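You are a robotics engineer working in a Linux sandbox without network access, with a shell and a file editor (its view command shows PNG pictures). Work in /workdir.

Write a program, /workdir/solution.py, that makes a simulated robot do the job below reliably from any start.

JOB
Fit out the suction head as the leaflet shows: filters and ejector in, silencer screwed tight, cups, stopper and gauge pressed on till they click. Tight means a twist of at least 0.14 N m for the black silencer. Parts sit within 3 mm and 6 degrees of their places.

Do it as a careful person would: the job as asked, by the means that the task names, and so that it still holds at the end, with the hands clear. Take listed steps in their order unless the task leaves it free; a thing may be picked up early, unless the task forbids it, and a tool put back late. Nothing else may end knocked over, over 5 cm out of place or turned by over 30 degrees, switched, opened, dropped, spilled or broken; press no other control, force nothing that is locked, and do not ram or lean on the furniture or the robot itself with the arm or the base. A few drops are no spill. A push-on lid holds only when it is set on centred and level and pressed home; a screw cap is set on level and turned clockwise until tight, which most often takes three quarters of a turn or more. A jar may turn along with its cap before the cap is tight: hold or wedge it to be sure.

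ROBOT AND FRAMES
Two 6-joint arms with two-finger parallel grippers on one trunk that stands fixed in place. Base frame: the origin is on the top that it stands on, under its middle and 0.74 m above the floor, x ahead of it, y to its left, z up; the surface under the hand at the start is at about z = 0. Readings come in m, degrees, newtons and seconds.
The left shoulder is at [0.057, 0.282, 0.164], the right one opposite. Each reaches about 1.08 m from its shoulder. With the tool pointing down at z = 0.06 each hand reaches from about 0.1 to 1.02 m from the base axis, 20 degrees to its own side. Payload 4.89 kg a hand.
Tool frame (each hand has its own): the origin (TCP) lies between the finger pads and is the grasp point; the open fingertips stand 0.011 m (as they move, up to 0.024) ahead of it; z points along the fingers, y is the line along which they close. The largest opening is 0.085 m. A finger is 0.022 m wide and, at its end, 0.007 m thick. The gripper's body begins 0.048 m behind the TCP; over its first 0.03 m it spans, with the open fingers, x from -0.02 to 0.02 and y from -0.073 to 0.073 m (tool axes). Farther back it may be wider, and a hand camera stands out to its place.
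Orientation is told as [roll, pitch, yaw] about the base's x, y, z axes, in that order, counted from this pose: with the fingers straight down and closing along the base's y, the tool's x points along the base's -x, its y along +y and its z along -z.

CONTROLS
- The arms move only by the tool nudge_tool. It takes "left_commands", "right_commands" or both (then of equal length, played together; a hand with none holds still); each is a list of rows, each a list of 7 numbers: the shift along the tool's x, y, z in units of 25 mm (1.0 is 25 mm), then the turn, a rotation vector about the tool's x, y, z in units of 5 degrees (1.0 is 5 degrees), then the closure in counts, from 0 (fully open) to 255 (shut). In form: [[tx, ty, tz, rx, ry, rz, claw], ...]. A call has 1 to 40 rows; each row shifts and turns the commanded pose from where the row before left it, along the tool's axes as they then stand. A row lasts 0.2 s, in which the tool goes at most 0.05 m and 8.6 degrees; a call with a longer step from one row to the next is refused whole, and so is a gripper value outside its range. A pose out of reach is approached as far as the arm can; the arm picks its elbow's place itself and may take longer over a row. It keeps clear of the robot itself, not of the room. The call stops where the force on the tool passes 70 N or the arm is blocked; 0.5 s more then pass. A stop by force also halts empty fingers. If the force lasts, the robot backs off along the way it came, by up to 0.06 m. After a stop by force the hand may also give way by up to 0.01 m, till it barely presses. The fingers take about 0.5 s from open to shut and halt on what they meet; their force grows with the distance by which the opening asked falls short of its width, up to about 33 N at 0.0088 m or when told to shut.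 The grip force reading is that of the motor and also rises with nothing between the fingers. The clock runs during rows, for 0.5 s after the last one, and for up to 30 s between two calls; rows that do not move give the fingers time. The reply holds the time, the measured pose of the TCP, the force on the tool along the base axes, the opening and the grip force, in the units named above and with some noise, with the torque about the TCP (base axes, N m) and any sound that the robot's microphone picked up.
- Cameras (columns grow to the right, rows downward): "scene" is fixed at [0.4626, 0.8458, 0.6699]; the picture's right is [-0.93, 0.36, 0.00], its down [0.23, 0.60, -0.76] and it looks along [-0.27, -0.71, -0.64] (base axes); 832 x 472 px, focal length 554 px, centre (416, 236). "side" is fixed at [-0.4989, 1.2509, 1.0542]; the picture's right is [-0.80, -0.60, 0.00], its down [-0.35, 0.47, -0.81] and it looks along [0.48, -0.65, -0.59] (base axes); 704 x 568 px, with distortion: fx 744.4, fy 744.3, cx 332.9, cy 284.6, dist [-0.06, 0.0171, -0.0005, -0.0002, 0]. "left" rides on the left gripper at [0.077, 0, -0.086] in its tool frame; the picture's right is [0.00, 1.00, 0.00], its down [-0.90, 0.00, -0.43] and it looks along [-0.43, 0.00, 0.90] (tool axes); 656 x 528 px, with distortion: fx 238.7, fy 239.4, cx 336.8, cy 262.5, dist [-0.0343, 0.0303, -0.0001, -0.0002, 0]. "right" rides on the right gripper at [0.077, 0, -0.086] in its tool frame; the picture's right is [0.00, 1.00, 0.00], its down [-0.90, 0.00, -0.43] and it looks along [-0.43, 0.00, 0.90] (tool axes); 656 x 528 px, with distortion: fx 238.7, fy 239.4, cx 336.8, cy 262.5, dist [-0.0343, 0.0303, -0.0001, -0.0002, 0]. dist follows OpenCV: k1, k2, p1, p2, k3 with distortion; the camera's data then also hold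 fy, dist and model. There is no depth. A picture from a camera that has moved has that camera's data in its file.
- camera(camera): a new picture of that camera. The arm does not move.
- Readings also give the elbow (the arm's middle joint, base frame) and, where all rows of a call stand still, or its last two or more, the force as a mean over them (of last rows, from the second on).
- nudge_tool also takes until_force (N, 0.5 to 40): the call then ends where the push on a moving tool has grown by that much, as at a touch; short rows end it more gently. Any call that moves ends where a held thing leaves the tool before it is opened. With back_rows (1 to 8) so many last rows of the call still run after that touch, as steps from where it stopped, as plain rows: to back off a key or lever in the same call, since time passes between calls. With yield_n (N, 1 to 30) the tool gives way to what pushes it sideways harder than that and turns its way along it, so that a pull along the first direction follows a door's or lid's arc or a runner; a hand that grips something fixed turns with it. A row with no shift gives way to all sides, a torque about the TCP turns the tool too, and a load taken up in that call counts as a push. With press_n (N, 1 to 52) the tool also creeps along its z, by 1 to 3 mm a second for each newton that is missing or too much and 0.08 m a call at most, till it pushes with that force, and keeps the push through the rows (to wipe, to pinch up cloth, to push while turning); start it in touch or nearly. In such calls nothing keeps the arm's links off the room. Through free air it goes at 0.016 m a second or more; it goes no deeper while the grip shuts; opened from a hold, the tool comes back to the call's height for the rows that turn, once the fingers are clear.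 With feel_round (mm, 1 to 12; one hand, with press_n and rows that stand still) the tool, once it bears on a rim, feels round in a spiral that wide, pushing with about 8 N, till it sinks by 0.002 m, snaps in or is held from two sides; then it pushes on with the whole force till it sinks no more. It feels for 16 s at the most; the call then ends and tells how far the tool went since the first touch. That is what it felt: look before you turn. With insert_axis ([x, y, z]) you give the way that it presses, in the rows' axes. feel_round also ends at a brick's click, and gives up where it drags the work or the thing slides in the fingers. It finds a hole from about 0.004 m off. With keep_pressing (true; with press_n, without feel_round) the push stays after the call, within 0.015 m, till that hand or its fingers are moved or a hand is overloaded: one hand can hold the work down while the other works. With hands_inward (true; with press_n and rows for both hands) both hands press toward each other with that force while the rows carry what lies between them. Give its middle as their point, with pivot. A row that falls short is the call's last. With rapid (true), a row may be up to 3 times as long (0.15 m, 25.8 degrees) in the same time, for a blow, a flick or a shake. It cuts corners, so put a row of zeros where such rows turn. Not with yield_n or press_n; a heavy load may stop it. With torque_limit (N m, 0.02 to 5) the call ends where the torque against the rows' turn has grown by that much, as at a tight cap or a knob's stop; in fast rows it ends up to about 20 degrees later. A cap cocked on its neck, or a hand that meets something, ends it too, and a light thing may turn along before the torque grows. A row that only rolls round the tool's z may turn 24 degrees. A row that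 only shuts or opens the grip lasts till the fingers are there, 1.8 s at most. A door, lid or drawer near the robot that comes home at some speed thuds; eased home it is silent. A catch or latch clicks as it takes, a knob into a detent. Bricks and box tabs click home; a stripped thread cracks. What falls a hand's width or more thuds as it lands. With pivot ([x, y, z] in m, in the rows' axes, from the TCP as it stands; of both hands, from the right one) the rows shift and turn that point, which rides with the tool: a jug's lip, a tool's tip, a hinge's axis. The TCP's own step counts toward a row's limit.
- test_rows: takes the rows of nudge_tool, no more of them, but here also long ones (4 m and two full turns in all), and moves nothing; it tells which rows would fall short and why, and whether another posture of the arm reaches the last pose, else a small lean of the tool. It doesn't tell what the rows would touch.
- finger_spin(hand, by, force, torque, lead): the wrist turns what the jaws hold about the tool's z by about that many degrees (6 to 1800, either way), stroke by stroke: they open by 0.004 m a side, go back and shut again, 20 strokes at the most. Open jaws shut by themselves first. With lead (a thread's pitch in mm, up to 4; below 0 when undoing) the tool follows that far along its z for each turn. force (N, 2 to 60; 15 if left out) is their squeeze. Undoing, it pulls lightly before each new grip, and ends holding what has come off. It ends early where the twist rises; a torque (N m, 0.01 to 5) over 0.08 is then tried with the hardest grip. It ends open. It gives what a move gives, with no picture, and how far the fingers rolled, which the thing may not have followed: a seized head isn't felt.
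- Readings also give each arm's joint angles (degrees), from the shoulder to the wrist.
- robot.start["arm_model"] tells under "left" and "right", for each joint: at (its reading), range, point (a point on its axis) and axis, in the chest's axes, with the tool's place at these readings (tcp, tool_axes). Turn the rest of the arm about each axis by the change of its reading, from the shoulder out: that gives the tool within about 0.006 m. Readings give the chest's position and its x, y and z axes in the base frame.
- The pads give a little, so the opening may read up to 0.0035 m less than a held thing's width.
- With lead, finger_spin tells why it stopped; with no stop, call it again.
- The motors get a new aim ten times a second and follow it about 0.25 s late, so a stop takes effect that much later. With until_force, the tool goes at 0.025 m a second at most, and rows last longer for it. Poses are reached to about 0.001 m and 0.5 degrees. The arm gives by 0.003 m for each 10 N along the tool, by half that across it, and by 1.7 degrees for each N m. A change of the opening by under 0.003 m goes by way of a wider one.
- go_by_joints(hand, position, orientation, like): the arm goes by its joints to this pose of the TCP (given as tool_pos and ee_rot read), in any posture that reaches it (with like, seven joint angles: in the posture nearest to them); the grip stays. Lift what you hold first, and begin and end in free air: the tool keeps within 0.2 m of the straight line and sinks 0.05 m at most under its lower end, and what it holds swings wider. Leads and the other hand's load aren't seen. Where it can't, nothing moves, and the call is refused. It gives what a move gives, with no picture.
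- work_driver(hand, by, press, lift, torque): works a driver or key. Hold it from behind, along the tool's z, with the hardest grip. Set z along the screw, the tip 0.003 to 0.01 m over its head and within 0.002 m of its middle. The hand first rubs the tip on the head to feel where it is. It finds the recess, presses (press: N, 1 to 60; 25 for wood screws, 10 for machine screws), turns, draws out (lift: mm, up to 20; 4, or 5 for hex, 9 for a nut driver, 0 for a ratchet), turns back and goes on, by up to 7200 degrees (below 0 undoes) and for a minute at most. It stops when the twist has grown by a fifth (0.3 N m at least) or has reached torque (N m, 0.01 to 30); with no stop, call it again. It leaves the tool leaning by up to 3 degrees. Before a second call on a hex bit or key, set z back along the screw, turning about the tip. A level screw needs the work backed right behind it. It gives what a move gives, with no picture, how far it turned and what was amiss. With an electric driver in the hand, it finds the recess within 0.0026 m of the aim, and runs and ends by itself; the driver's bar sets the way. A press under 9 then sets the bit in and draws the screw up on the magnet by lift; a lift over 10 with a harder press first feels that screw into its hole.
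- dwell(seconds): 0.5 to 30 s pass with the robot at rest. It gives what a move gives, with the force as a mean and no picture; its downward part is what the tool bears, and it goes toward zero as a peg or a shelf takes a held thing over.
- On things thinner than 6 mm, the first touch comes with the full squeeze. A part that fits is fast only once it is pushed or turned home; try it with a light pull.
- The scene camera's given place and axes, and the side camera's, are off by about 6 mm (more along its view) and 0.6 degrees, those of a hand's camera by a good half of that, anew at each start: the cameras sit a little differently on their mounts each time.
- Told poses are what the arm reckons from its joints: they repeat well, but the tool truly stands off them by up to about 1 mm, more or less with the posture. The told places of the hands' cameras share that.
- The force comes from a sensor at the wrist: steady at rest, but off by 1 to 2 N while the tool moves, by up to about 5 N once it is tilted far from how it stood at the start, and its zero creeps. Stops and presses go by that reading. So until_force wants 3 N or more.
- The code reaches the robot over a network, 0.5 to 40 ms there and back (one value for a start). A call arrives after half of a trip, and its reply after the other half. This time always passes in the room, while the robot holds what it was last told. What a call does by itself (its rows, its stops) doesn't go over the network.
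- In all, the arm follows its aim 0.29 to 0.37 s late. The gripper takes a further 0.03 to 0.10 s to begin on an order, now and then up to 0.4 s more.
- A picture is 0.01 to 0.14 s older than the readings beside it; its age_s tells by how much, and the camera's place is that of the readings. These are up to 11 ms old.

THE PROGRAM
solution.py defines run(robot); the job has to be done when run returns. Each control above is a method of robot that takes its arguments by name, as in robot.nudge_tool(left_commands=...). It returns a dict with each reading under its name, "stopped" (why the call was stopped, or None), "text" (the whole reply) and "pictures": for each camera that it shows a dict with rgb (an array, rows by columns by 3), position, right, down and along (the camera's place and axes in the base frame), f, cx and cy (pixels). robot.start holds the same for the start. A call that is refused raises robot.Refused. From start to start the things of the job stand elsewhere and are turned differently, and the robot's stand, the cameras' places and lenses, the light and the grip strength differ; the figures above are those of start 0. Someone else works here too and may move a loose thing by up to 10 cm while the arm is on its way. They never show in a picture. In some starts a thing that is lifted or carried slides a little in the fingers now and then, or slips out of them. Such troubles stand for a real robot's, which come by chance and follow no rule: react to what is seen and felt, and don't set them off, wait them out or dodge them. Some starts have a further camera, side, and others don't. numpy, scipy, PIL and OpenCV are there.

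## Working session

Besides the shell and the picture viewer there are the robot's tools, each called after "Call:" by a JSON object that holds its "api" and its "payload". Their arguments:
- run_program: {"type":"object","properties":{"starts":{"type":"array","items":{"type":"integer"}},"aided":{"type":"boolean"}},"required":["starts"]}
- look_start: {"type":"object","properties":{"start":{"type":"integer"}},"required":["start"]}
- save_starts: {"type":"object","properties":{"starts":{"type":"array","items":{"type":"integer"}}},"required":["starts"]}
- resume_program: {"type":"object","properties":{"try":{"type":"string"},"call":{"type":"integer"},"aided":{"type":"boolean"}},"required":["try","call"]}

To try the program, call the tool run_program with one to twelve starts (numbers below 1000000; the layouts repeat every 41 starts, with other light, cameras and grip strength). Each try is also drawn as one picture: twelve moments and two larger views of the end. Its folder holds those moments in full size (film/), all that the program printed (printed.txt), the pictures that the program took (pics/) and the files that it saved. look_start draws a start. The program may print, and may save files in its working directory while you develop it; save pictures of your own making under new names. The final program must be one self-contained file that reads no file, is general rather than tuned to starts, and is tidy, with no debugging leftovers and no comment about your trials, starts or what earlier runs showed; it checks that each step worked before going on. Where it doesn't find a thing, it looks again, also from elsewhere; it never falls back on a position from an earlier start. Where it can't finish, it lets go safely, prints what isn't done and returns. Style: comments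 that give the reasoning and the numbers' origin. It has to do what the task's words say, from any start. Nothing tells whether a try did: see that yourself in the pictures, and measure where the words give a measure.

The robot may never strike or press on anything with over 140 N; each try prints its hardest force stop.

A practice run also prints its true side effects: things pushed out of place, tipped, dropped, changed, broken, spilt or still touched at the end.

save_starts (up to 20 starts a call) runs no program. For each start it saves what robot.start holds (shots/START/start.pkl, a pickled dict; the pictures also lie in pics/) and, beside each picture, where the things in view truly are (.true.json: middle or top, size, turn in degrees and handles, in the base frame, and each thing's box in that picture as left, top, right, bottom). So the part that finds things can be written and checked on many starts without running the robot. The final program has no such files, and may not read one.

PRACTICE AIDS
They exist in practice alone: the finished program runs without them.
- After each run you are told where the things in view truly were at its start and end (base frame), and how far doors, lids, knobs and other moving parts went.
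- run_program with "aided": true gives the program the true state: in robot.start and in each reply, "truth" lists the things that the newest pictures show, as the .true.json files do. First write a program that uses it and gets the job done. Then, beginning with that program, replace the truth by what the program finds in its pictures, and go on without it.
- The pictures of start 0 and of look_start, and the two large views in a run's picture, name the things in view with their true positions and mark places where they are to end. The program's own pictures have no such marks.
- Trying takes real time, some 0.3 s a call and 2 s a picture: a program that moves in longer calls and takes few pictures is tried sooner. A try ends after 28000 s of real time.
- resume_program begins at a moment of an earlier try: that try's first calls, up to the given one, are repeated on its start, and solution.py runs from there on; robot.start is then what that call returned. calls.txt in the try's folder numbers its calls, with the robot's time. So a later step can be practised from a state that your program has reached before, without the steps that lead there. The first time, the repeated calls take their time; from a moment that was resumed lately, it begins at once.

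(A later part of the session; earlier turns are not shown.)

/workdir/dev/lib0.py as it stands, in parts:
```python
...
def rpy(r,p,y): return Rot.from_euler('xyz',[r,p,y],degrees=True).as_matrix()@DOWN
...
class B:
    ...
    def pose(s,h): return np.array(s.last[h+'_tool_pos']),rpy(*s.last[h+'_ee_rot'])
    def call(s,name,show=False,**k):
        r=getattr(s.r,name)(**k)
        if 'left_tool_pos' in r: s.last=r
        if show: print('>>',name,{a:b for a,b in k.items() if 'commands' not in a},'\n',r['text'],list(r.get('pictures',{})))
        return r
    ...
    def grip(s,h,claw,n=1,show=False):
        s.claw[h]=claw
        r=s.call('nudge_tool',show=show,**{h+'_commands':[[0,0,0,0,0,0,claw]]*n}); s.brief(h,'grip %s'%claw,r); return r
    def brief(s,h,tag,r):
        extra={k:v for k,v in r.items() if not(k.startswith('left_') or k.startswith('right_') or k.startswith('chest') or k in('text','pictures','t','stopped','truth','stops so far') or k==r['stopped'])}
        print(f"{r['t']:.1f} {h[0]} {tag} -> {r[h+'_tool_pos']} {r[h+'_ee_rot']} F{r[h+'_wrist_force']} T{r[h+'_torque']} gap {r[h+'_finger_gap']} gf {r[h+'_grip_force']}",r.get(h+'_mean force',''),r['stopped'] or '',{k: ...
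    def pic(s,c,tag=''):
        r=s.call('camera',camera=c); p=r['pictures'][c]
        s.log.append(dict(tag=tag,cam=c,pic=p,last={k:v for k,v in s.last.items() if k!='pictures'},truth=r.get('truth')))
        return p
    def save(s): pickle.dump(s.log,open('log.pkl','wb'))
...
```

```bash
cd /workdir; grep -E '^[0-9]' runs/005_start0/printed.txt | sed -E 's/ F\[[^]]*\] T\[[^]]*\]//' | cut -c1-170; cat > dev/crops.py <<'E'
import pickle,cv2,numpy as np,sys
L=pickle.load(open(sys.argv[1]+'/log.pkl','rb'))
if len(sys.argv)>2: L=[L[i] for i in eval(sys.argv[2])]
ims=[]
for k,l in enumerate(L):
    i=l['pic']['rgb'][200:380,265:405,::-1]; i=cv2.resize(i,None,fx=2,fy=2,interpolation=cv2.INTER_CUBIC); cv2.putText(i,f"{k} {l['tag']}",(3,14),0,.5,(0,255,255)); ims.append(i)
ims+=[ims[0]*0]*(-len(ims)%6)
cv2.imwrite('/tmp/m.png',np.vstack([np.hstack(ims[k:k+6]) for k in range(0,len(ims),6)]))
E
python3 dev/crops.py runs/005_start0
```

```text
1.7 l go [0.45 0.45 0.3 ] -> [0.4491, 0.4499, 0.3] [-0.3, -0.2, 0.0] gap 0.0853 gf 0.1   
4.1 r go [ 0.377 -0.366  0.08 ] -> [0.3762, -0.3656, 0.0799] [0.2, -0.1, 0.0] gap 0.0348 gf 0.1   
4.9 r raw [0, 0, 0] (0, 0, 0) -> [0.3765, -0.3653, 0.0801] [0.0, 0.0, 0.0] gap 0.0348 gf 0.1 [0.65, 0.11, 0.47]  
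6.3 r raw [0, 0, 0] (0, 0, 0) -> [0.3765, -0.3653, 0.0802] [0.0, 0.0, 0.0] gap 0.0348 gf 0.1 [0.59, 0.1, 0.43]  
7.1 r raw [0.3, 0, 0] (0, 0, 0) -> [0.3765, -0.3653, 0.0802] [0.0, 0.0, 0.0] gap 0.0348 gf 0.1   
8.0 r raw [0.3, 0, 0] (0, 0, 0) -> [0.3765, -0.3653, 0.0802] [0.0, 0.0, 0.0] gap 0.0348 gf 0.0   
8.8 r raw [0.3, 0, 0] (0, 0, 0) -> [0.3765, -0.3653, 0.0802] [0.0, 0.0, 0.0] gap 0.0348 gf 0.0   
9.6 r raw [-0.3, 0, 0] (0, 0, 0) -> [0.3766, -0.3653, 0.0802] [0.0, 0.0, 0.0] gap 0.0348 gf 0.0   
10.4 r raw [-0.3, 0, 0] (0, 0, 0) -> [0.3765, -0.3653, 0.0802] [0.0, 0.0, 0.0] gap 0.0348 gf 0.0   
11.2 r raw [-0.3, 0, 0] (0, 0, 0) -> [0.3765, -0.3653, 0.0802] [0.0, 0.0, 0.0] gap 0.0348 gf 0.0   
12.0 r raw [0, 0.5, 0] (0, 0, 0) -> [0.3765, -0.3653, 0.0802] [0.0, 0.0, 0.0] gap 0.0348 gf 0.1   
12.9 r raw [0, -0.5, 0] (0, 0, 0) -> [0.3765, -0.3653, 0.0802] [0.0, 0.0, 0.0] gap 0.0348 gf 0.0   
13.7 r raw [40, 0, 0] (0, 0, 0) -> [0.3367, -0.365, 0.0794] [0.0, -0.2, 0.0] gap 0.0348 gf 0.0   
14.5 r raw [-40, 0, 0] (0, 0, 0) -> [0.3767, -0.3656, 0.0792] [0.0, 0.2, -0.1] gap 0.0348 gf 0.0   
15.3 r raw [0, 40, 0] (0, 0, 0) -> [0.3766, -0.3251, 0.0792] [-0.2, 0.1, -0.1] gap 0.0348 gf 0.1   
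16.1 r raw [0, -40, 0] (0, 0, 0) -> [0.3762, -0.3652, 0.0793] [0.2, 0.0, 0.0] gap 0.0348 gf 0.1   
16.9 r raw [0, 0, 20] (0, 0, 0) -> [0.3763, -0.3653, 0.0593] [0.0, 0.1, 0.0] gap 0.0348 gf 0.0   
17.8 r raw [0, 0, -20] (0, 0, 0) -> [0.3765, -0.3651, 0.0798] [0.0, 0.0, 0.0] gap 0.0348 gf 0.0   
18.6 r raw [0, 0, 0] [0.3, 0, 0] -> [0.3766, -0.3651, 0.0796] [0.0, 0.0, 0.0] gap 0.0348 gf 0.1   
19.4 r raw [0, 0, 0] [0.3, 0, 0] -> [0.3766, -0.3651, 0.0796] [-0.5, 0.2, 0.0] gap 0.0348 gf 0.0   
20.2 r raw [0, 0, 0] [-0.3, 0, 0] -> [0.3766, -0.3651, 0.0796] [-0.5, 0.2, 0.0] gap 0.0348 gf 0.0   
21.0 r raw [0, 0, 0] [-0.3, 0, 0] -> [0.3766, -0.3651, 0.0796] [0.0, 0.0, 0.0] gap 0.0348 gf 0.0   
21.8 r raw [0, 0, 0] [0, 0.3, 0] -> [0.3766, -0.3651, 0.0796] [0.0, 0.0, 0.0] gap 0.0348 gf 0.1   
22.7 r raw [0, 0, 0] [0, -0.3, 0] -> [0.3766, -0.3651, 0.0796] [0.0, 0.0, 0.0] gap 0.0348 gf 0.0   
23.7 r go [ 0.3766 -0.3651  0.13  ] -> [0.3766, -0.3653, 0.1298] [0.0, 0.0, 0.0] gap 0.0348 gf 0.1   
24.5 r go [ 0.377 -0.366  0.13 ] -> [0.3775, -0.3657, 0.1299] [0.0, 0.0, 0.0] gap 0.0281 gf 0.0   
25.5 r go [ 0.377 -0.366  0.056] -> [0.376, -0.3663, 0.0564] [0.0, 0.1, 0.0] gap 0.0281 gf 0.0   
26.3 r go [ 0.377 -0.366  0.056] -> [0.3777, -0.3657, 0.0556] [0.0, 0.0, 0.0] gap 0.0281 gf 0.0   
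27.6 r go [ 0.377 -0.366  0.041] -> [0.3765, -0.3663, 0.0416] [0.0, 0.0, 0.0] gap 0.0281 gf 0.0   
28.6 r grip 255 -> [0.3765, -0.3663, 0.0417] [0.0, 0.0, 0.0] gap 0.0125 gf 32.5 [0.69, -0.02, 1.05]  
29.6 r go [ 0.377 -0.366  0.13 ] -> [0.3773, -0.3656, 0.1291] [0.0, 0.0, 0.0] gap 0.0119 gf 32.9   
32.3 r go [0.257  0.0453 0.13  ] -> [0.2569, 0.045, 0.1306] [0.0, 0.0, 0.0] gap 0.0119 gf 32.6   
33.1 r go [0.257  0.0453 0.092 ] -> [0.2573, 0.0454, 0.0917] [0.0, 0.0, 0.0] gap 0.0119 gf 32.5   
33.9 r go [0.257  0.0453 0.092 ] -> [0.2573, 0.0454, 0.0915] [0.0, 0.0, 0.0] gap 0.0119 gf 33.2   
35.2 r down -> [0.2573, 0.0457, 0.0904] [0.0, 0.0, 0.0] gap 0.0119 gf 32.6 [0.43, -0.37, 0.54]  
36.4 r down -> [0.2572, 0.0455, 0.0883] [0.0, 0.0, 0.0] gap 0.0119 gf 33.2 [0.56, -0.08, 0.76]  
37.6 r down -> [0.2572, 0.0455, 0.0862] [0.0, 0.0, 0.0] gap 0.0119 gf 32.7 [0.39, -0.34, 0.43]  
38.8 r down -> [0.2574, 0.0455, 0.0843] [0.0, 0.0, 0.0] gap 0.0119 gf 32.7 [0.32, -0.2, 0.57]  
40.0 r down -> [0.2571, 0.0455, 0.0821] [0.0, 0.0, 0.0] gap 0.0119 gf 33.1 [0.62, 0.11, 0.2]  
41.3 r down -> [0.2573, 0.0455, 0.0806] [0.0, 0.0, 0.0] gap 0.0119 gf 32.4 [0.06, -0.59, 2.26]  
42.5 r down -> [0.2573, 0.0456, 0.0806] [0.0, 0.0, 0.0] gap 0.0119 gf 33.3 [-0.48, -1.3, 5.92]  
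43.7 r down -> [0.2573, 0.0456, 0.0806] [-0.1, -0.1, 0.0] gap 0.0119 gf 33.4 [-1.4, -2.41, 11.19]  
44.9 r down -> [0.2574, 0.0457, 0.0806] [0.0, -0.1, 0.0] gap 0.0119 gf 32.6 [-2.34, -3.62, 16.39]  
46.4 r grip 180 -> [0.2573, 0.0456, 0.0805] [0.0, 0.0, 0.0] gap 0.0249 gf 0.1 [0.55, -0.19, 0.68]  
47.2 r go [0.257  0.0453 0.12  ] -> [0.2568, 0.0452, 0.1133] [0.0, 0.0, 0.0] gap 0.0252 gf 0.1   
48.1 r go [0.2568 0.0452 0.13  ] -> [0.257, 0.0452, 0.1303] [0.0, 0.0, 0.0] gap 0.0252 gf 0.1   
50.0 r go [ 0.239 -0.215  0.13 ] -> [0.2382, -0.2152, 0.1298] [0.1, 0.0, 0.0] gap 0.0281 gf 0.1   
51.0 r go [ 0.239 -0.215  0.065] -> [0.2394, -0.215, 0.0657] [-0.1, 0.1, 0.0] gap 0.0281 gf 0.0   
51.9 r go [ 0.239 -0.215  0.065] -> [0.2396, -0.2152, 0.0647] [0.0, 0.0, 0.0] gap 0.0281 gf 0.0   
53.1 r go [ 0.239 -0.215  0.05 ] -> [0.239, -0.2146, 0.0505] [0.0, 0.0, 0.0] gap 0.0281 gf 0.1   
54.1 r grip 255 -> [0.239, -0.2146, 0.0505] [0.0, 0.0, 0.0] gap 0.0107 gf 32.6 [0.18, -0.29, 0.77]  
55.2 r go [ 0.239 -0.215  0.13 ] -> [0.2386, -0.2152, 0.1301] [0.0, 0.0, 0.0] gap 0.0107 gf 32.7   
56.8 r go [ 0.312  -0.0125  0.13  ] -> [0.3118, -0.0124, 0.1301] [0.0, 0.0, 0.0] gap 0.0107 gf 32.6   
57.6 r go [ 0.312  -0.0125  0.104 ] -> [0.3127, -0.0126, 0.1041] [0.0, 0.0, 0.0] gap 0.0107 gf 32.9   
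58.5 r go [ 0.312  -0.0125  0.104 ] -> [0.3116, -0.0122, 0.1038] [0.0, 0.0, 0.0] gap 0.0107 gf 32.9   
59.7 r down -> [0.3113, -0.012, 0.1018] [0.0, 0.1, 0.0] gap 0.0107 gf 32.2 [-1.25, -0.16, 3.8]  
60.9 r down -> [0.3115, -0.0121, 0.0977] [0.1, 0.2, 0.0] gap 0.0107 gf 33.4 [-2.1, 0.87, 1.01]  
62.2 r down -> [0.3113, -0.0125, 0.0946] [0.0, 0.1, 0.0] gap 0.0107 gf 32.8 [-2.82, 1.46, 1.42]  
63.4 r down -> [0.3113, -0.0126, 0.0916] [0.1, 0.0, 0.0] gap 0.0107 gf 33.0 [-2.45, 0.97, 1.44]  
64.6 r down -> [0.3112, -0.0121, 0.0888] [0.1, 0.0, 0.0] gap 0.0107 gf 32.8 [-3.12, 1.24, 1.86]  
65.8 r down -> [0.3113, -0.0122, 0.0863] [0.1, 0.0, 0.0] gap 0.0107 gf 32.5 [-3.49, 0.96, 2.3]  
67.0 r down -> [0.3114, -0.012, 0.0862] [0.0, 0.1, 0.0] gap 0.0107 gf 32.4 [-4.7, -0.22, 8.64]  
68.2 r down -> [0.3114, -0.0121, 0.0861] [0.2, -0.1, 0.0] gap 0.0107 gf 32.6 [-5.31, 0.64, 15.62]  
69.7 r grip 180 -> [0.3113, -0.0122, 0.0862] [0.2, 0.0, 0.0] gap 0.0244 gf 0.1 [0.23, -0.31, 0.87]  
70.5 r go [ 0.312  -0.0125  0.12  ] -> [0.3122, -0.0132, 0.1133] [0.1, -0.1, 0.0] gap 0.0249 gf 0.1   
71.4 r go [ 0.3122 -0.0132  0.13  ] -> [0.3123, -0.0132, 0.1304] [0.0, -0.1, 0.0] gap 0.0249 gf 0.1   
73.0 r go [0.15  0.109 0.13 ] -> [0.1489, 0.1091, 0.1297] [-0.2, -0.3, 0.0] gap 0.0589 gf 0.1   
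74.0 r go [0.15  0.109 0.052] -> [0.1507, 0.1096, 0.0522] [0.3, 0.4, 0.0] gap 0.0589 gf 0.0   
74.8 r go [0.15  0.109 0.052] -> [0.1506, 0.1087, 0.0523] [0.2, -0.1, 0.0] gap 0.0589 gf 0.1   
76.1 r go [0.15  0.109 0.037] -> [0.1498, 0.1094, 0.0369] [-0.3, 0.1, 0.0] gap 0.0589 gf 0.1   
77.3 r grip 255 -> [0.1498, 0.1094, 0.037] [-0.3, 0.1, 0.0] gap 0.0345 gf 33.2 [0.47, -0.34, 0.47]  
78.6 r go [0.15  0.109 0.13 ] -> [0.1489, 0.1082, 0.1298] [-0.1, 0.0, 0.0] gap 0.0345 gf 32.5   
79.8 r go [0.257  0.0453 0.13  ] -> [0.2575, 0.0448, 0.1303] [0.1, -0.1, 0.0] gap 0.0345 gf 33.0   
80.6 r go [0.257  0.0453 0.1   ] -> [0.2564, 0.0454, 0.0996] [0.0, -0.1, 0.0] gap 0.0345 gf 32.8   
81.5 r go [0.257  0.0453 0.1   ] -> [0.2578, 0.0458, 0.1003] [0.0, -0.1, 0.0] gap 0.0345 gf 32.4   
82.7 r down -> [0.2576, 0.0452, 0.0982] [0.0, -0.1, 0.0] gap 0.0345 gf 33.2 [0.07, -0.45, 0.2]  
83.9 r down -> [0.2575, 0.0448, 0.0959] [0.0, -0.1, 0.0] gap 0.0345 gf 32.6 [0.41, 0.17, 0.04]  
85.2 r down -> [0.2574, 0.0451, 0.0939] [0.0, -0.1, 0.0] gap 0.0345 gf 32.8 [0.18, -0.19, 0.35]  
86.4 r down -> [0.2575, 0.045, 0.0918] [0.0, -0.1, 0.0] gap 0.0345 gf 32.7 [0.15, -0.3, 0.1]  
87.6 r down -> [0.2575, 0.045, 0.0901] [0.0, -0.1, 0.0] gap 0.0345 gf 32.8 [0.34, 0.0, 0.34]  
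88.8 r down -> [0.2575, 0.0451, 0.0884] [0.1, -0.1, 0.0] gap 0.0345 gf 32.5 [0.25, -0.11, 0.96]  
90.0 r down -> [0.2574, 0.0457, 0.0859] [0.1, -0.1, 0.0] gap 0.0345 gf 32.8 [-0.34, 0.27, 2.75]  
91.2 r down -> [0.2573, 0.0458, 0.0837] [0.0, -0.1, 0.0] gap 0.0345 gf 32.7 [0.26, 0.23, 0.27]  
92.5 r down -> [0.2577, 0.0457, 0.0813] [0.0, -0.1, 0.0] gap 0.0345 gf 32.8 [0.5, -0.28, 0.33]  
93.7 r down -> [0.2574, 0.046, 0.0806] [0.0, -0.1, 0.0] gap 0.0345 gf 32.8 [0.2, -0.13, 0.47]  
94.9 r down -> [0.2573, 0.0459, 0.0789] [0.0, -0.1, 0.0] gap 0.0345 gf 32.7 [0.48, -0.4, 2.76]  
96.1 r down -> [0.2568, 0.0459, 0.078] [0.1, -0.1, 0.0] gap 0.0345 gf 32.6 [-1.22, -0.74, 6.38]  {'heard': 'snap'}
97.3 r down -> [0.2568, 0.0459, 0.078] [0.1, -0.2, 0.0] gap 0.0345 gf 33.1 [-0.99, -2.33, 11.14]  
98.5 r down -> [0.2568, 0.0459, 0.078] [0.1, -0.2, 0.0] gap 0.0345 gf 32.8 [-1.78, -3.67, 16.41]  
103.1 r grip 80 -> [0.2569, 0.0459, 0.0775] [0.2, -0.4, 0.1] gap 0.0589 gf 0.0 [0.39, -0.76, 0.35]  
104.1 r go [0.257  0.0453 0.14  ] -> [0.2577, 0.0454, 0.1288] [0.1, 0.1, 0.1] gap 0.0589 gf 0.1   
```

View /tmp/m.png

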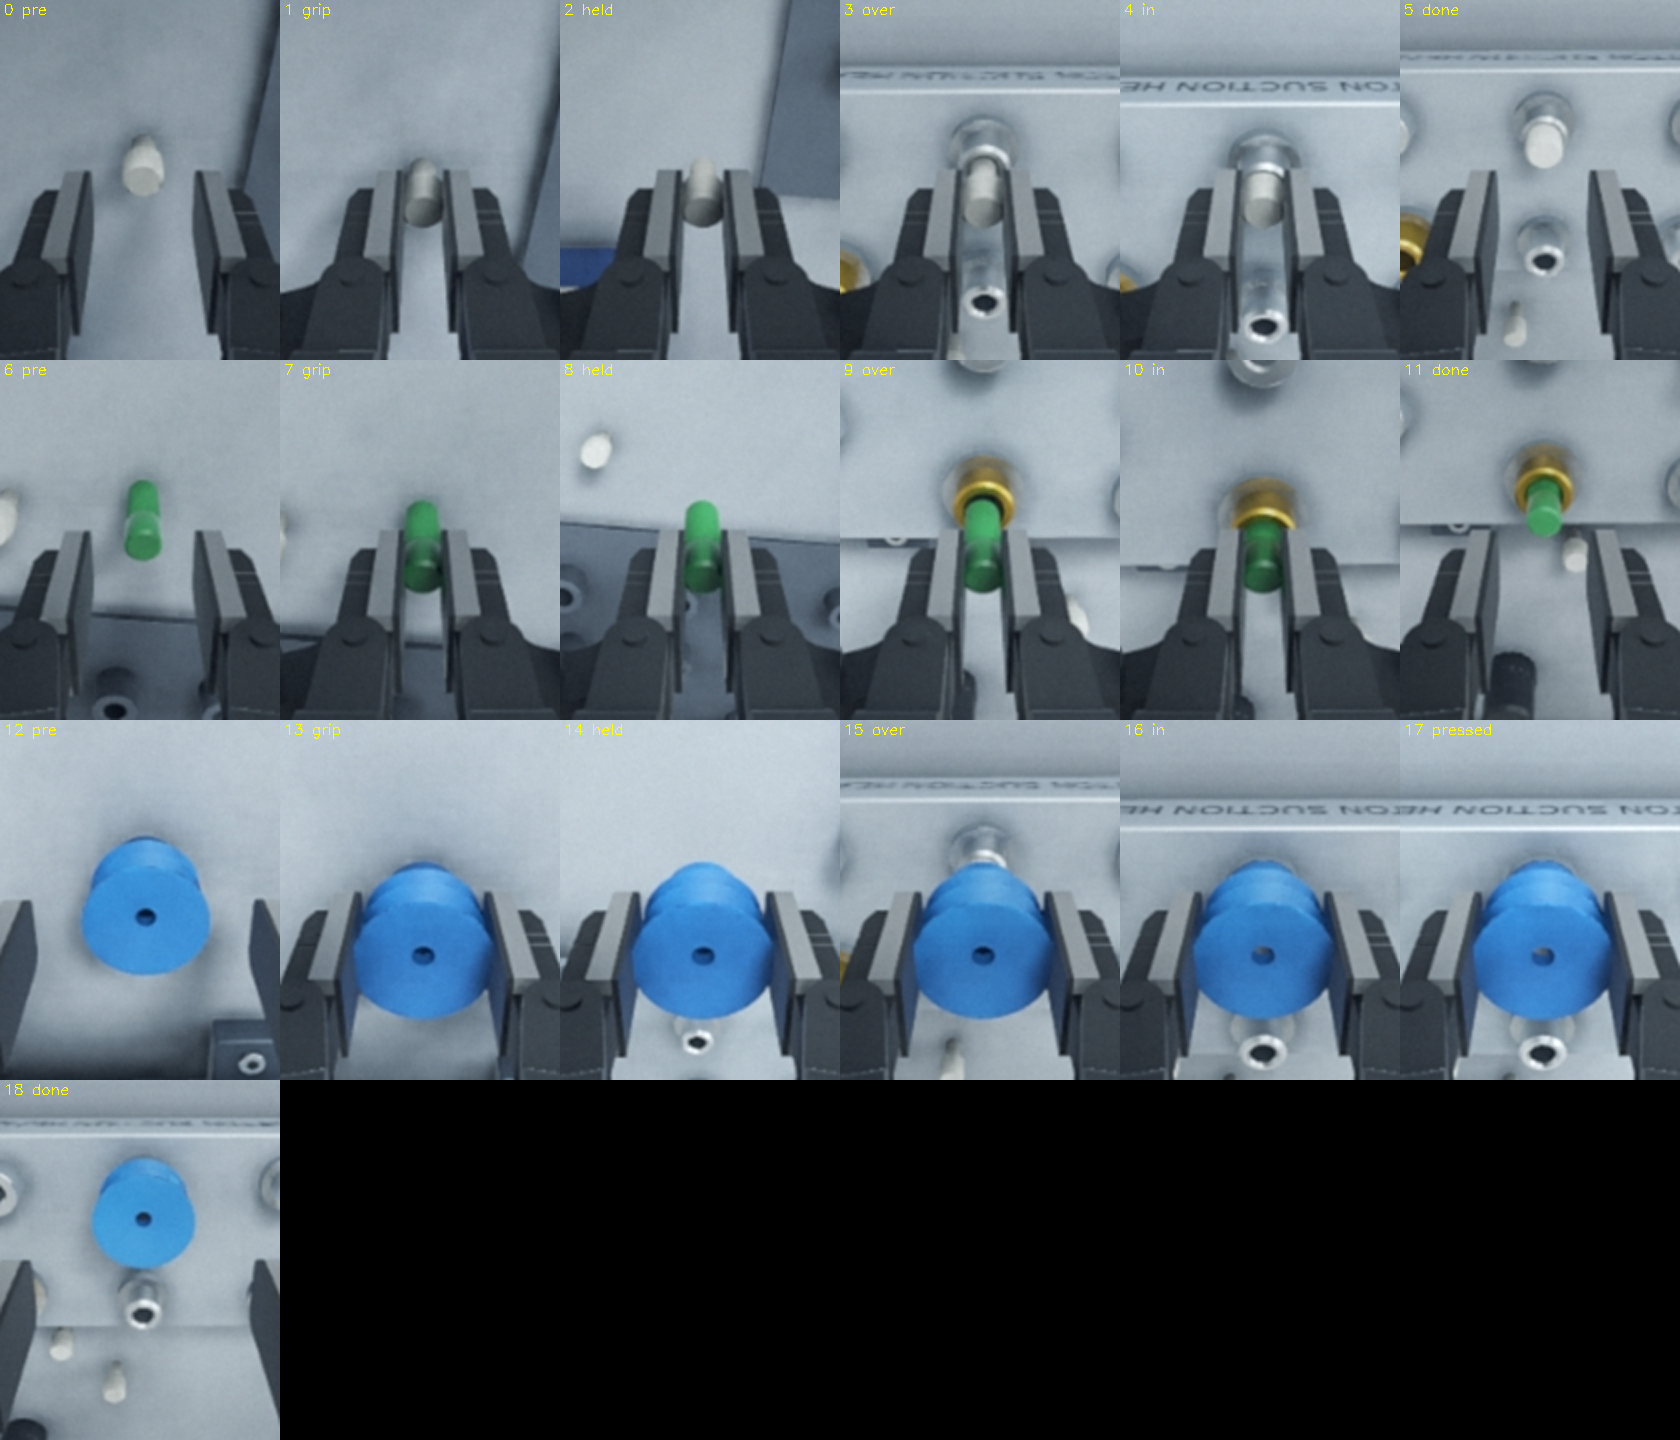

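```bash
cd /workdir; cat > dev/lib1.py <<'E'
class C(B):
    def __init__(s,robot):
        super().__init__(robot); s.cmd={h:s.pose(h) for h in('left','right')}
        for h in s.cmd:
            if s.last[h+'_grip_force']>10: s.claw[h]=255
            else: s.claw[h]=float(np.clip((0.085-s.last[h+'_finger_gap'])/0.085*255,0,255))
    def go(s,h,p,R=None,claw=None,step=0.045,turn=8,show=False,still=0,**k):
        p0,R0=s.cmd[h]
        if R is None: R=R0
        if claw is not None: s.claw[h]=claw
        p=np.array(p,float)
        rows=s.rows(p0,R0,p,R,s.claw[h],step,turn)+[[0,0,0,0,0,0,s.claw[h]]]*still
        s.cmd[h]=(p,R)
        while rows:
            r=s.call('nudge_tool',show=show,**{h+'_commands':rows[:40]},**k); rows=rows[40:]
            if r['stopped'] or any('out of reach' in x for x in r): s.cmd[h]=s.pose(h); break
        s.brief(h,'go %s'%np.round(p,4),r); return r
    def up(s,h,z,**k): return s.go(h,[*s.cmd[h][0][:2],z],**k)
    def sync(s,h): s.cmd[h]=s.pose(h)
    def press(s,h,n,rows=5,**k):
        r=s.call('nudge_tool',**{h+'_commands':[[0,0,0,0,0,0,s.claw[h]]]*rows},press_n=n,**k); s.brief(h,f'press {n} {k}',r); s.sync(h); return r
E
cat > dev/e4.py <<'E'
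def run(robot):
    b=C(robot); h='right'
    b.go('left',[0.45,0.45,0.30],rpy(0,0,0))
    def pick(xy,ztip,pre,claw,ext,yaw=0):
        b.up(h,0.15); R=rpy(0,0,yaw)
        b.go(h,[*xy,0.15],R,claw=pre); b.go(h,[*xy,ztip+ext+0.015],R); b.pic(h,'pre')
        b.go(h,[*xy,ztip+ext],R,step=0.01,until_force=5); b.grip(h,claw); b.go(h,[*xy,0.15],R); b.pic(h,'held')
    def put(xy,z0,z1,n,op,feel=3,yaw=0):
        R=rpy(0,0,yaw)
        b.go(h,[*xy,0.15],R); b.go(h,[*xy,z0],R)
        r=b.go(h,[*xy,z1],R,step=0.003,until_force=4); b.pic(h,'touch')
        if feel: b.press(h,n,feel_round=feel)
        else: b.press(h,n,rows=10)
        b.pic(h,'in')
        if op is not None:
            b.grip(h,op); b.up(h,0.15); b.sync(h); b.pic(h,'done')
    pick([0.377,-0.366],0.017,170,255,0.024); put([0.257+0.003,0.0453],0.097,0.078,10,180)
    pick([0.241,-0.263],0.017,170,255,0.024); put([0.257,0.1044+0.002],0.097,0.078,10,180)
    pick([0.151,-0.127],0.017,170,255,0.024); put([0.257-0.0018,0.164],0.097,0.078,10,180)
    pick([0.239,-0.215],0.026,170,255,0.024); put([0.3115,-0.012+0.0025],0.105,0.083,10,180)
    pick([0.449,-0.03],0.018,100,255,0.023); put([0.3115,-0.012],0.105,0.07,6,None,feel=0)
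    for i in range(3):
        r=b.call('finger_spin',hand=h,by=720,force=20,torque=0.2,lead=1.5); b.brief(h,'spin',r); b.sync(h); b.pic(h,'spun')
        print(r['text'][-500:])
    b.claw[h]=100; b.up(h,0.15); b.sync(h)
    pick([0.139,-0.032],0.017,160,255,0.024); put([0.257+0.0025,-0.0125],0.10,0.07,20,160,yaw=90)
    pick([0.449,-0.216],0.026,70,255,0.021); put([0.2847,-0.069+0.0025],0.10,0.07,20,70,yaw=90)
    pick([0.15,0.109],0.015,80,255,0.022); put([0.257+0.003,0.0453],0.105,0.07,20,100)
    b.go(h,[0.32,0,0.16],rpy(0,0,0),claw=0); b.pic(h,'all')
    b.save()
E
cat dev/lib0.py dev/lib1.py dev/e4.py > solution.py
```

```text
(no output)
```

Call:
{"api": "run_program", "payload": {"starts": [0], "aided": true}}

```text
start 0: the program ran to its end; ended at 269 s after 143 calls; force stops 0; side effects: none; picture: runs/006_start0/film.png
truly, at the start (base frame, m): white filter middle [0.377, -0.366, 0.012], turned 44.0 degrees; white filter middle [0.241, -0.263, 0.012], turned 6.0 degrees; white filter middle [0.589, -0.212, 0.012], turned 54.0 degrees; white filter middle [0.359, 0.003, 0.012], turned -89.0 degrees; white filter middle [0.39, 0.03, 0.012], turned -41.0 degrees; white filter middle [0.151, -0.127, 0.012], turned 39.0 degrees; green ejector cartridge middle [0.239, -0.215, 0.018], turned 24.0 degrees; large suction cup middle [0.15, 0.109, 0.017], turned -3.0 degrees; small suction cup middle [0.354, 0.317, 0.023], turned 43.0 degrees; large suction cup middle [0.29, 0.47, 0.016], turned 61.0 degrees; large suction cup middle [0.166, 0.194, 0.017], turned -17.0 degrees; small suction cup middle [0.457, 0.255, 0.012], turned -124.0 degrees; large suction cup middle [0.499, 0.387, 0.017], turned -168.0 degrees; black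 silencer middle [0.449, -0.03, 0.019], turned 85.0 degrees; red stopper middle [0.139, -0.032, 0.013], turned 143.0 degrees; vacuum gauge middle [0.449, -0.216, 0.023], turned -67.0 degrees
truly, at the end (base frame, m): white filter middle [0.258, 0.046, 0.051], turned 43.0 degrees; white filter middle [0.257, 0.105, 0.051], turned -17.0 degrees; white filter middle [0.359, 0.003, 0.012], turned -89.0 degrees; white filter middle [0.39, 0.03, 0.012], turned -41.0 degrees; white filter middle [0.258, 0.164, 0.051], turned 39.0 degrees; green ejector cartridge middle [0.311, -0.012, 0.054], turned 26.0 degrees; large suction cup middle [0.257, 0.046, 0.058], turned -3.0 degrees; small suction cup middle [0.354, 0.317, 0.023], turned 43.0 degrees; large suction cup middle [0.29, 0.47, 0.016], turned 61.0 degrees; large suction cup middle [0.166, 0.194, 0.017], turned -17.0 degrees; small suction cup middle [0.457, 0.255, 0.012], turned -124.0 degrees; large suction cup middle [0.499, 0.387, 0.017], turned -168.0 degrees; black silencer middle [0.311, -0.012, 0.06], turned 87.0 degrees; red stopper middle [0.257, -0.012, 0.051], turned -126.0 degrees; vacuum gauge middle [0.285, -0.068, 0.055], turned 25.0 degrees; filter board middle [0.372, -0.227, 0.011], turned -95.0 degrees
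0.0012, -0.001, -0.0013]}
247.5 r grip 70 -> [0.2863, -0.0681, 0.0783] [3.4, -1.3, 88.9] F[0.1, -0.8, 0.1] T[0.11, 0.01, -0.03] gap 0.0615 gf 0.0 [-0.03, -0.3, -0.02]  
248.5 r go [ 0.2864 -0.0681  0.15  ] -> [0.2885, -0.0726, 0.1472] [3.6, -0.4, 88.9] F[0.5, -0.2, -0.1] T[0.03, 0.07, -0.03] gap 0.0615 gf 0.0   
249.3 r go [ 0.2885 -0.0726  0.15  ] -> [0.2896, -0.0728, 0.1502] [3.7, -0.3, 88.9] F[0.8, -0.3, -0.3] T[0.03, 0.11, -0.03] gap 0.0615 gf 0.0   
252.4 r go [0.15  0.109 0.15 ] -> [0.1505, 0.1088, 0.1509] [0.1, 0.1, -0.1] F[0.3, -0.5, 0.3] T[0.09, 0.04, -0.03] gap 0.0583 gf 0.0   
253.6 r go [0.15  0.109 0.052] -> [0.1502, 0.1095, 0.0538] [0.2, 0.2, 0.0] F[0.1, -0.6, 0.5] T[0.09, 0.02, -0.02] gap 0.0583 gf 0.1   
254.8 r go [0.15  0.109 0.037] -> [0.1502, 0.1089, 0.0381] [0.2, 0.2, 0.0] F[0.7, -0.3, 0.8] T[0.05, 0.1, -0.02] gap 0.0583 gf 0.1   
256.4 r grip 255 -> [0.1502, 0.1091, 0.0383] [0.3, 0.1, 0.0] F[0.4, -0.2, 0.5] T[0.02, 0.08, -0.03] gap 0.0345 gf 32.7 [0.53, -0.36, 0.6]  
257.7 r go [0.15  0.109 0.15 ] -> [0.1499, 0.1087, 0.1512] [0.3, 0.2, 0.0] F[0.8, -0.3, -0.5] T[0.06, 0.12, -0.02] gap 0.0345 gf 33.5   
258.9 r go [0.26   0.0453 0.15  ] -> [0.2605, 0.045, 0.1508] [0.4, 0.2, 0.0] F[0.4, -0.3, -0.4] T[0.04, 0.06, -0.04] gap 0.0345 gf 32.6   
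259.7 r go [0.26   0.0453 0.105 ] -> [0.2607, 0.0453, 0.1058] [0.3, 0.1, 0.0] F[0.8, -0.3, 0.3] T[0.04, 0.12, -0.02] gap 0.0345 gf 32.6   
261.7 r go [0.26   0.0453 0.07  ] -> [0.2602, 0.0452, 0.0907] [0.3, 0.2, 0.0] F[0.4, 0.6, 0.0] T[-0.06, 0.1, -0.02] gap 0.0345 gf 32.6  stopped in row 7 (right hand): the force on the tool changed by as much as was asked; the commanded pose now lies on the row's line, as far along as the tool got 
265.4 r press 20 {'feel_round': 3} -> [0.2583, 0.0459, 0.0791] [0.6, -0.1, 0.0] F[-1.6, -0.4, 1.1] T[0.1, 0.1, -0.03] gap 0.0345 gf 32.7 [-1.39, -0.61, 7.74] stopped in row 5 (right hand): it sank and bears again, or is held from two sides; the commanded pose is now the measured one {'the right tool went since the first touch': [-0.0023, 0.0003, -0.0105], 'heard': 'snap'}
266.4 r grip 100 -> [0.2587, 0.0459, 0.0791] [0.6, -0.1, 0.0] F[0.8, -1.0, 0.3] T[0.14, 0.12, -0.03] gap 0.0519 gf 0.0 [0.6, -0.6, 0.59]  
267.4 r go [0.2583 0.0459 0.15  ] -> [0.2583, 0.0458, 0.1497] [0.6, -0.1, 0.0] F[0.7, -0.7, -0.4] T[0.1, 0.1, -0.05] gap 0.0519 gf 0.1   
268.5 r go [0.32 0.   0.16] -> [0.3206, -0.0005, 0.16] [0.2, 0.3, 0.1] F[0.6, -0.4, 0.2] T[0.05, 0.1, -0.03] gap 0.0847 gf 0.0
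```

```bash
cd /workdir; d=$(ls -d runs/*|tail -1); grep -E '^[0-9]' $d/printed.txt | grep -v -E ' 0.15 *\] ->' | sed -E 's/ T\[[^]]*\]//; s/\(right hand\)//' | cut -c1-420; python3 dev/crops.py $d
```

```text
1.7 l go [0.45 0.45 0.3 ] -> [0.4495, 0.4495, 0.3001] [-0.3, -0.2, 0.0] F[0.4, -0.2, 0.1] gap 0.0853 gf 0.1   
6.3 r go [ 0.377 -0.366  0.056] -> [0.3771, -0.3653, 0.0561] [0.2, 0.2, 0.1] F[0.7, 0.0, 0.2] gap 0.0284 gf 0.1   
7.6 r go [ 0.377 -0.366  0.041] -> [0.3769, -0.3652, 0.0413] [0.1, 0.1, 0.0] F[0.4, -0.4, 0.7] gap 0.0284 gf 0.0   
8.6 r grip 255 -> [0.377, -0.3652, 0.0414] [0.1, 0.1, 0.0] F[0.7, -0.6, 1.0] gap 0.0125 gf 33.1 [0.58, -0.42, 1.03]  
13.5 r go [0.26   0.0453 0.097 ] -> [0.2601, 0.046, 0.0975] [0.1, 0.1, 0.0] F[0.6, -0.4, 0.7] gap 0.0125 gf 32.7   
14.7 r go [0.26   0.0453 0.078 ] -> [0.2601, 0.0459, 0.094] [0.2, 0.2, 0.0] F[-0.3, -0.5, 0.7] gap 0.0125 gf 33.1  stopped in row 3 : the force on the tool changed by as much as was asked; the commanded pose now lies on the row's line, as far along as the tool got 
18.7 r press 10 {'feel_round': 3} -> [0.2583, 0.0458, 0.0803] [-0.1, 0.5, 0.0] F[0.1, -0.2, 1.4] gap 0.0125 gf 32.5 [-1.59, -0.73, 6.58] stopped in row 5 : it sank and bears again, or is held from two sides; the commanded pose is now the measured one {'the right tool went since the first touch': [-0.0018, -0.0003, -0.0134]}
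19.8 r grip 180 -> [0.2582, 0.0458, 0.0802] [-0.1, 0.5, 0.0] F[0.1, -0.4, 0.1] gap 0.0249 gf 0.2 [0.14, -0.17, 0.43]  
25.0 r go [ 0.241 -0.263  0.056] -> [0.2412, -0.2631, 0.0569] [-0.1, 0.3, 0.0] F[0.0, -0.2, 0.6] gap 0.0287 gf 0.1   
26.3 r go [ 0.241 -0.263  0.041] -> [0.2414, -0.2633, 0.0416] [-0.1, 0.2, 0.0] F[-0.2, -0.9, 0.5] gap 0.0287 gf 0.1   
27.3 r grip 255 -> [0.2414, -0.2633, 0.0417] [-0.1, 0.1, 0.0] F[0.6, -0.8, 1.2] gap 0.0125 gf 32.4 [0.31, -0.81, 0.83]  
32.1 r go [0.257  0.1064 0.097 ] -> [0.2569, 0.1055, 0.0967] [-0.1, 0.1, 0.0] F[0.7, -0.7, 1.0] gap 0.0125 gf 32.8   
34.3 r go [0.257  0.1064 0.078 ] -> [0.2573, 0.1056, 0.0807] [-0.1, 0.2, 0.0] F[0.4, -0.9, 1.3] gap 0.0125 gf 32.7  stopped in row 7 : the force on the tool changed by as much as was asked; the commanded pose now lies on the row's line, as far along as the tool got 
40.0 r press 10 {'feel_round': 3} -> [0.2579, 0.1041, 0.0807] [1.0, 0.4, 0.6] F[-0.2, 1.0, 0.5] gap 0.0125 gf 32.3 [-0.51, -1.96, 8.15] stopped in row 5 : it sank and bears again, or is held from two sides; the commanded pose is now the measured one {'the right tool went since the first touch': [0.0006, -0.0015, 0.0001]}
41.0 r grip 180 -> [0.2579, 0.1041, 0.0807] [1.0, 0.4, 0.6] F[0.7, -0.5, 0.7] gap 0.0249 gf 0.0 [0.64, 0.0, 0.28]  
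46.0 r go [ 0.151 -0.127  0.056] -> [0.1513, -0.1268, 0.0564] [-0.1, 0.0, 0.3] F[-0.3, -0.1, 0.8] gap 0.0287 gf 0.1   
47.2 r go [ 0.151 -0.127  0.041] -> [0.1517, -0.1266, 0.0411] [0.0, 0.0, 0.2] F[0.3, 0.1, 0.2] gap 0.0287 gf 0.1   
48.2 r grip 255 -> [0.1517, -0.1266, 0.0413] [0.0, -0.1, 0.2] F[0.7, -0.5, 0.7] gap 0.0125 gf 33.7 [0.32, -0.37, 0.62]  
52.5 r go [0.2552 0.164  0.097 ] -> [0.2556, 0.165, 0.0964] [0.0, -0.1, 0.2] F[0.4, -0.1, 0.4] gap 0.0125 gf 32.4   
53.8 r go [0.2552 0.164  0.078 ] -> [0.2559, 0.1647, 0.0929] [-0.1, -0.2, 0.3] F[1.0, -1.1, 1.2] gap 0.0125 gf 32.9  stopped in row 4 : the force on the tool changed by as much as was asked; the commanded pose now lies on the row's line, as far along as the tool got 
61.0 r press 10 {'feel_round': 3} -> [0.2582, 0.1636, 0.0805] [0.4, 0.7, 0.3] F[0.9, 0.1, 1.9] gap 0.0125 gf 32.4 [2.24, -1.2, 6.6] stopped in row 5 : it sank and bears again, or is held from two sides; the commanded pose is now the measured one {'the right tool went since the first touch': [0.0016, -0.0007, 0.0001]}
62.1 r grip 180 -> [0.2582, 0.1636, 0.0804] [0.4, 0.7, 0.3] F[0.6, 0.1, -0.1] gap 0.0249 gf 0.1 [0.53, -0.06, 0.28]  
67.4 r go [ 0.239 -0.215  0.065] -> [0.239, -0.2154, 0.0656] [-0.3, 0.2, 0.0] F[0.3, -0.2, -0.1] gap 0.0287 gf 0.0   
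68.6 r go [ 0.239 -0.215  0.05 ] -> [0.2396, -0.2154, 0.0505] [-0.2, 0.1, 0.0] F[0.2, -0.3, 0.3] gap 0.0287 gf 0.1   
69.7 r grip 255 -> [0.2396, -0.2154, 0.0506] [-0.2, 0.1, 0.0] F[0.4, -0.5, 1.1] gap 0.0107 gf 32.4 [0.49, -0.54, 0.95]  
73.5 r go [ 0.3115 -0.0095  0.105 ] -> [0.3119, -0.0097, 0.1044] [-0.2, 0.1, 0.0] F[0.6, -0.2, 0.3] gap 0.0107 gf 32.3   
74.5 r go [ 0.3115 -0.0095  0.083 ] -> [0.3121, -0.0094, 0.1042] [-0.3, 0.1, 0.0] F[0.2, -1.2, 0.4] gap 0.0107 gf 33.3  stopped in row 2 : the force on the tool changed by as much as was asked; the commanded pose now lies on the row's line, as far along as the tool got 
79.8 r press 10 {'feel_round': 3} -> [0.3122, -0.0116, 0.0862] [0.0, -0.4, 0.0] F[-0.3, -0.7, 1.4] gap 0.0107 gf 32.8 [-0.53, -2.3, 6.27] stopped in row 5 : it sank and bears again, or is held from two sides; the commanded pose is now the measured one {'the right tool went since the first touch': [0.0002, -0.0018, -0.0171]}
80.8 r grip 180 -> [0.3122, -0.0116, 0.0862] [0.0, -0.4, 0.0] F[0.0, -0.9, 0.2] gap 0.0249 gf 0.0 [0.05, -0.62, 0.4]  
85.4 r go [ 0.449 -0.03   0.056] -> [0.4496, -0.0296, 0.0558] [0.0, -0.1, 0.0] F[0.5, -0.8, 0.6] gap 0.0516 gf 0.1   
86.6 r go [ 0.449 -0.03   0.041] -> [0.4495, -0.0298, 0.0409] [0.1, -0.1, 0.0] F[0.5, 0.2, 0.3] gap 0.0516 gf 0.1   
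87.8 r grip 255 -> [0.4495, -0.0298, 0.0411] [0.1, -0.1, 0.0] F[0.4, 0.0, 0.7] gap 0.0287 gf 33.2 [0.22, -0.07, 0.65]  
91.3 r go [ 0.3115 -0.012   0.105 ] -> [0.3116, -0.0123, 0.1053] [0.1, -0.2, 0.0] F[0.6, -0.1, 1.0] gap 0.0287 gf 32.5   
93.5 r go [ 0.3115 -0.012   0.07  ] -> [0.3119, -0.0122, 0.0869] [0.0, -0.2, 0.0] F[0.6, -0.6, 0.7] gap 0.0287 gf 33.3  stopped in row 8 : the force on the tool changed by as much as was asked; the commanded pose now lies on the row's line, as far along as the tool got 
96.1 r press 6 {} -> [0.3119, -0.0122, 0.0869] [0.0, -0.1, 0.0] F[-0.6, -1.3, 6.1] gap 0.0287 gf 33.1 [-0.39, -1.34, 5.56]  
145.8 r spin -> [0.311, -0.0122, 0.0843] [0.3, -0.6, 0.1] F[0.5, -0.3, 0.0] gap 0.0435 gf 0.0 [0.57, -0.39, 0.13]  {'fingers rolled': 720.0, 'strokes': 6}
181.7 r spin -> [0.311, -0.0113, 0.0826] [-0.6, -0.7, 61.9] F[0.1, -0.1, 0.1] gap 0.0429 gf 0.0 [0.16, -0.23, 0.16] the twist at the wrist rose to the torque asked for {'fingers rolled': 340.0, 'strokes': 5}
113, 0.0826]
193.1 r spin -> [0.311, -0.0113, 0.0828] [-0.6, -0.8, 58.6] F[-0.3, -0.1, 0.2] gap 0.0441 gf 0.1 [0.06, -0.17, 0.15] the twist at the wrist rose to the torque asked for {'fingers rolled': 1.0, 'strokes': 2}
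113, 0.0828]
198.4 r go [ 0.139 -0.032  0.056] -> [0.1397, -0.0322, 0.0559] [-0.2, 0.0, 0.1] F[0.6, -0.1, 0.1] gap 0.0319 gf 0.1   
199.6 r go [ 0.139 -0.032  0.041] -> [0.1398, -0.0322, 0.0408] [-0.1, 0.0, 0.1] F[0.5, -0.2, 0.1] gap 0.0319 gf 0.1   
200.6 r grip 255 -> [0.1398, -0.0322, 0.0408] [-0.1, 0.0, 0.1] F[0.3, -0.2, 0.5] gap 0.0159 gf 32.1 [0.5, -0.28, 0.47]  
205.9 r go [ 0.2595 -0.0125  0.1   ] -> [0.2593, -0.012, 0.0997] [-0.1, 0.0, 90.3] F[0.5, -0.5, 0.1] gap 0.0159 gf 33.0   
207.5 r go [ 0.2595 -0.0125  0.07  ] -> [0.2603, -0.0119, 0.0909] [-0.1, 0.0, 90.3] F[-0.3, 0.0, 1.7] gap 0.0159 gf 32.6  stopped in row 5 : the force on the tool changed by as much as was asked; the commanded pose now lies on the row's line, as far along as the tool got 
211.8 r press 20 {'feel_round': 3} -> [0.2573, -0.0106, 0.0778] [0.8, 0.3, 90.2] F[-0.2, -0.6, 1.5] gap 0.0159 gf 32.7 [-1.34, -0.85, 8.25] stopped in row 5 : it sank and bears again, or is held from two sides; the commanded pose is now the measured one {'the right tool went since the first touch': [-0.0028, 0.0016, -0.0127], 'heard': 'snap'}
212.8 r grip 160 -> [0.2573, -0.0106, 0.0777] [0.8, 0.3, 90.2] F[-0.1, -0.4, 0.6] gap 0.0316 gf 0.0 [0.18, -0.37, 0.66]  
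218.7 r go [ 0.449 -0.216  0.062] -> [0.4494, -0.2155, 0.0632] [-0.2, 0.0, 0.2] F[0.3, -0.4, 0.5] gap 0.0615 gf 0.0   
220.0 r go [ 0.449 -0.216  0.047] -> [0.4496, -0.2156, 0.0475] [-0.1, 0.0, 0.3] F[0.4, -0.5, 0.5] gap 0.0615 gf 0.1   
221.2 r grip 255 -> [0.4496, -0.2156, 0.0476] [-0.1, 0.0, -0.2] F[0.0, 0.0, 1.0] gap 0.0397 gf 32.7 [-0.07, -0.32, 0.73]  
226.5 r go [ 0.2847 -0.0665  0.1   ] -> [0.2855, -0.0663, 0.1004] [0.2, -0.1, 89.9] F[0.3, -0.5, -0.2] gap 0.0397 gf 33.3   
228.7 r go [ 0.2847 -0.0665  0.07  ] -> [0.2851, -0.0673, 0.0797] [-0.2, 0.1, 89.9] F[-3.7, -1.9, -2.0] gap 0.0397 gf 33.1  stopped in row 9 : the force on the tool changed by as much as was asked; the commanded pose now lies on the row's line, as far along as the tool got {'heard': 'snap'}
246.0 r press 20 {'feel_round': 3} -> [0.2864, -0.0681, 0.0784] [3.4, -1.3, 88.9] F[-9.3, 16.0, 4.6] gap 0.0397 gf 32.9 [-0.34, 1.37, 7.71]  {'the right tool went since the first touch': [0.0012, -0.001, -0.0013]}
247.5 r grip 70 -> [0.2863, -0.0681, 0.0783] [3.4, -1.3, 88.9] F[0.1, -0.8, 0.1] gap 0.0615 gf 0.0 [-0.03, -0.3, -0.02]  
253.6 r go [0.15  0.109 0.052] -> [0.1502, 0.1095, 0.0538] [0.2, 0.2, 0.0] F[0.1, -0.6, 0.5] gap 0.0583 gf 0.1   
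254.8 r go [0.15  0.109 0.037] -> [0.1502, 0.1089, 0.0381] [0.2, 0.2, 0.0] F[0.7, -0.3, 0.8] gap 0.0583 gf 0.1   
256.4 r grip 255 -> [0.1502, 0.1091, 0.0383] [0.3, 0.1, 0.0] F[0.4, -0.2, 0.5] gap 0.0345 gf 32.7 [0.53, -0.36, 0.6]  
259.7 r go [0.26   0.0453 0.105 ] -> [0.2607, 0.0453, 0.1058] [0.3, 0.1, 0.0] F[0.8, -0.3, 0.3] gap 0.0345 gf 32.6   
261.7 r go [0.26   0.0453 0.07  ] -> [0.2602, 0.0452, 0.0907] [0.3, 0.2, 0.0] F[0.4, 0.6, 0.0] gap 0.0345 gf 32.6  stopped in row 7 : the force on the tool changed by as much as was asked; the commanded pose now lies on the row's line, as far along as the tool got 
265.4 r press 20 {'feel_round': 3} -> [0.2583, 0.0459, 0.0791] [0.6, -0.1, 0.0] F[-1.6, -0.4, 1.1] gap 0.0345 gf 32.7 [-1.39, -0.61, 7.74] stopped in row 5 : it sank and bears again, or is held from two sides; the commanded pose is now the measured one {'the right tool went since the first touch': [-0.0023, 0.0003, -0.0105], 'heard': 'snap'}
266.4 r grip 100 -> [0.2587, 0.0459, 0.0791] [0.6, -0.1, 0.0] F[0.8, -1.0, 0.3] gap 0.0519 gf 0.0 [0.6, -0.6, 0.59]  
268.5 r go [0.32 0.   0.16] -> [0.3206, -0.0005, 0.16] [0.2, 0.3, 0.1] F[0.6, -0.4, 0.2] gap 0.0847 gf 0.0   
```

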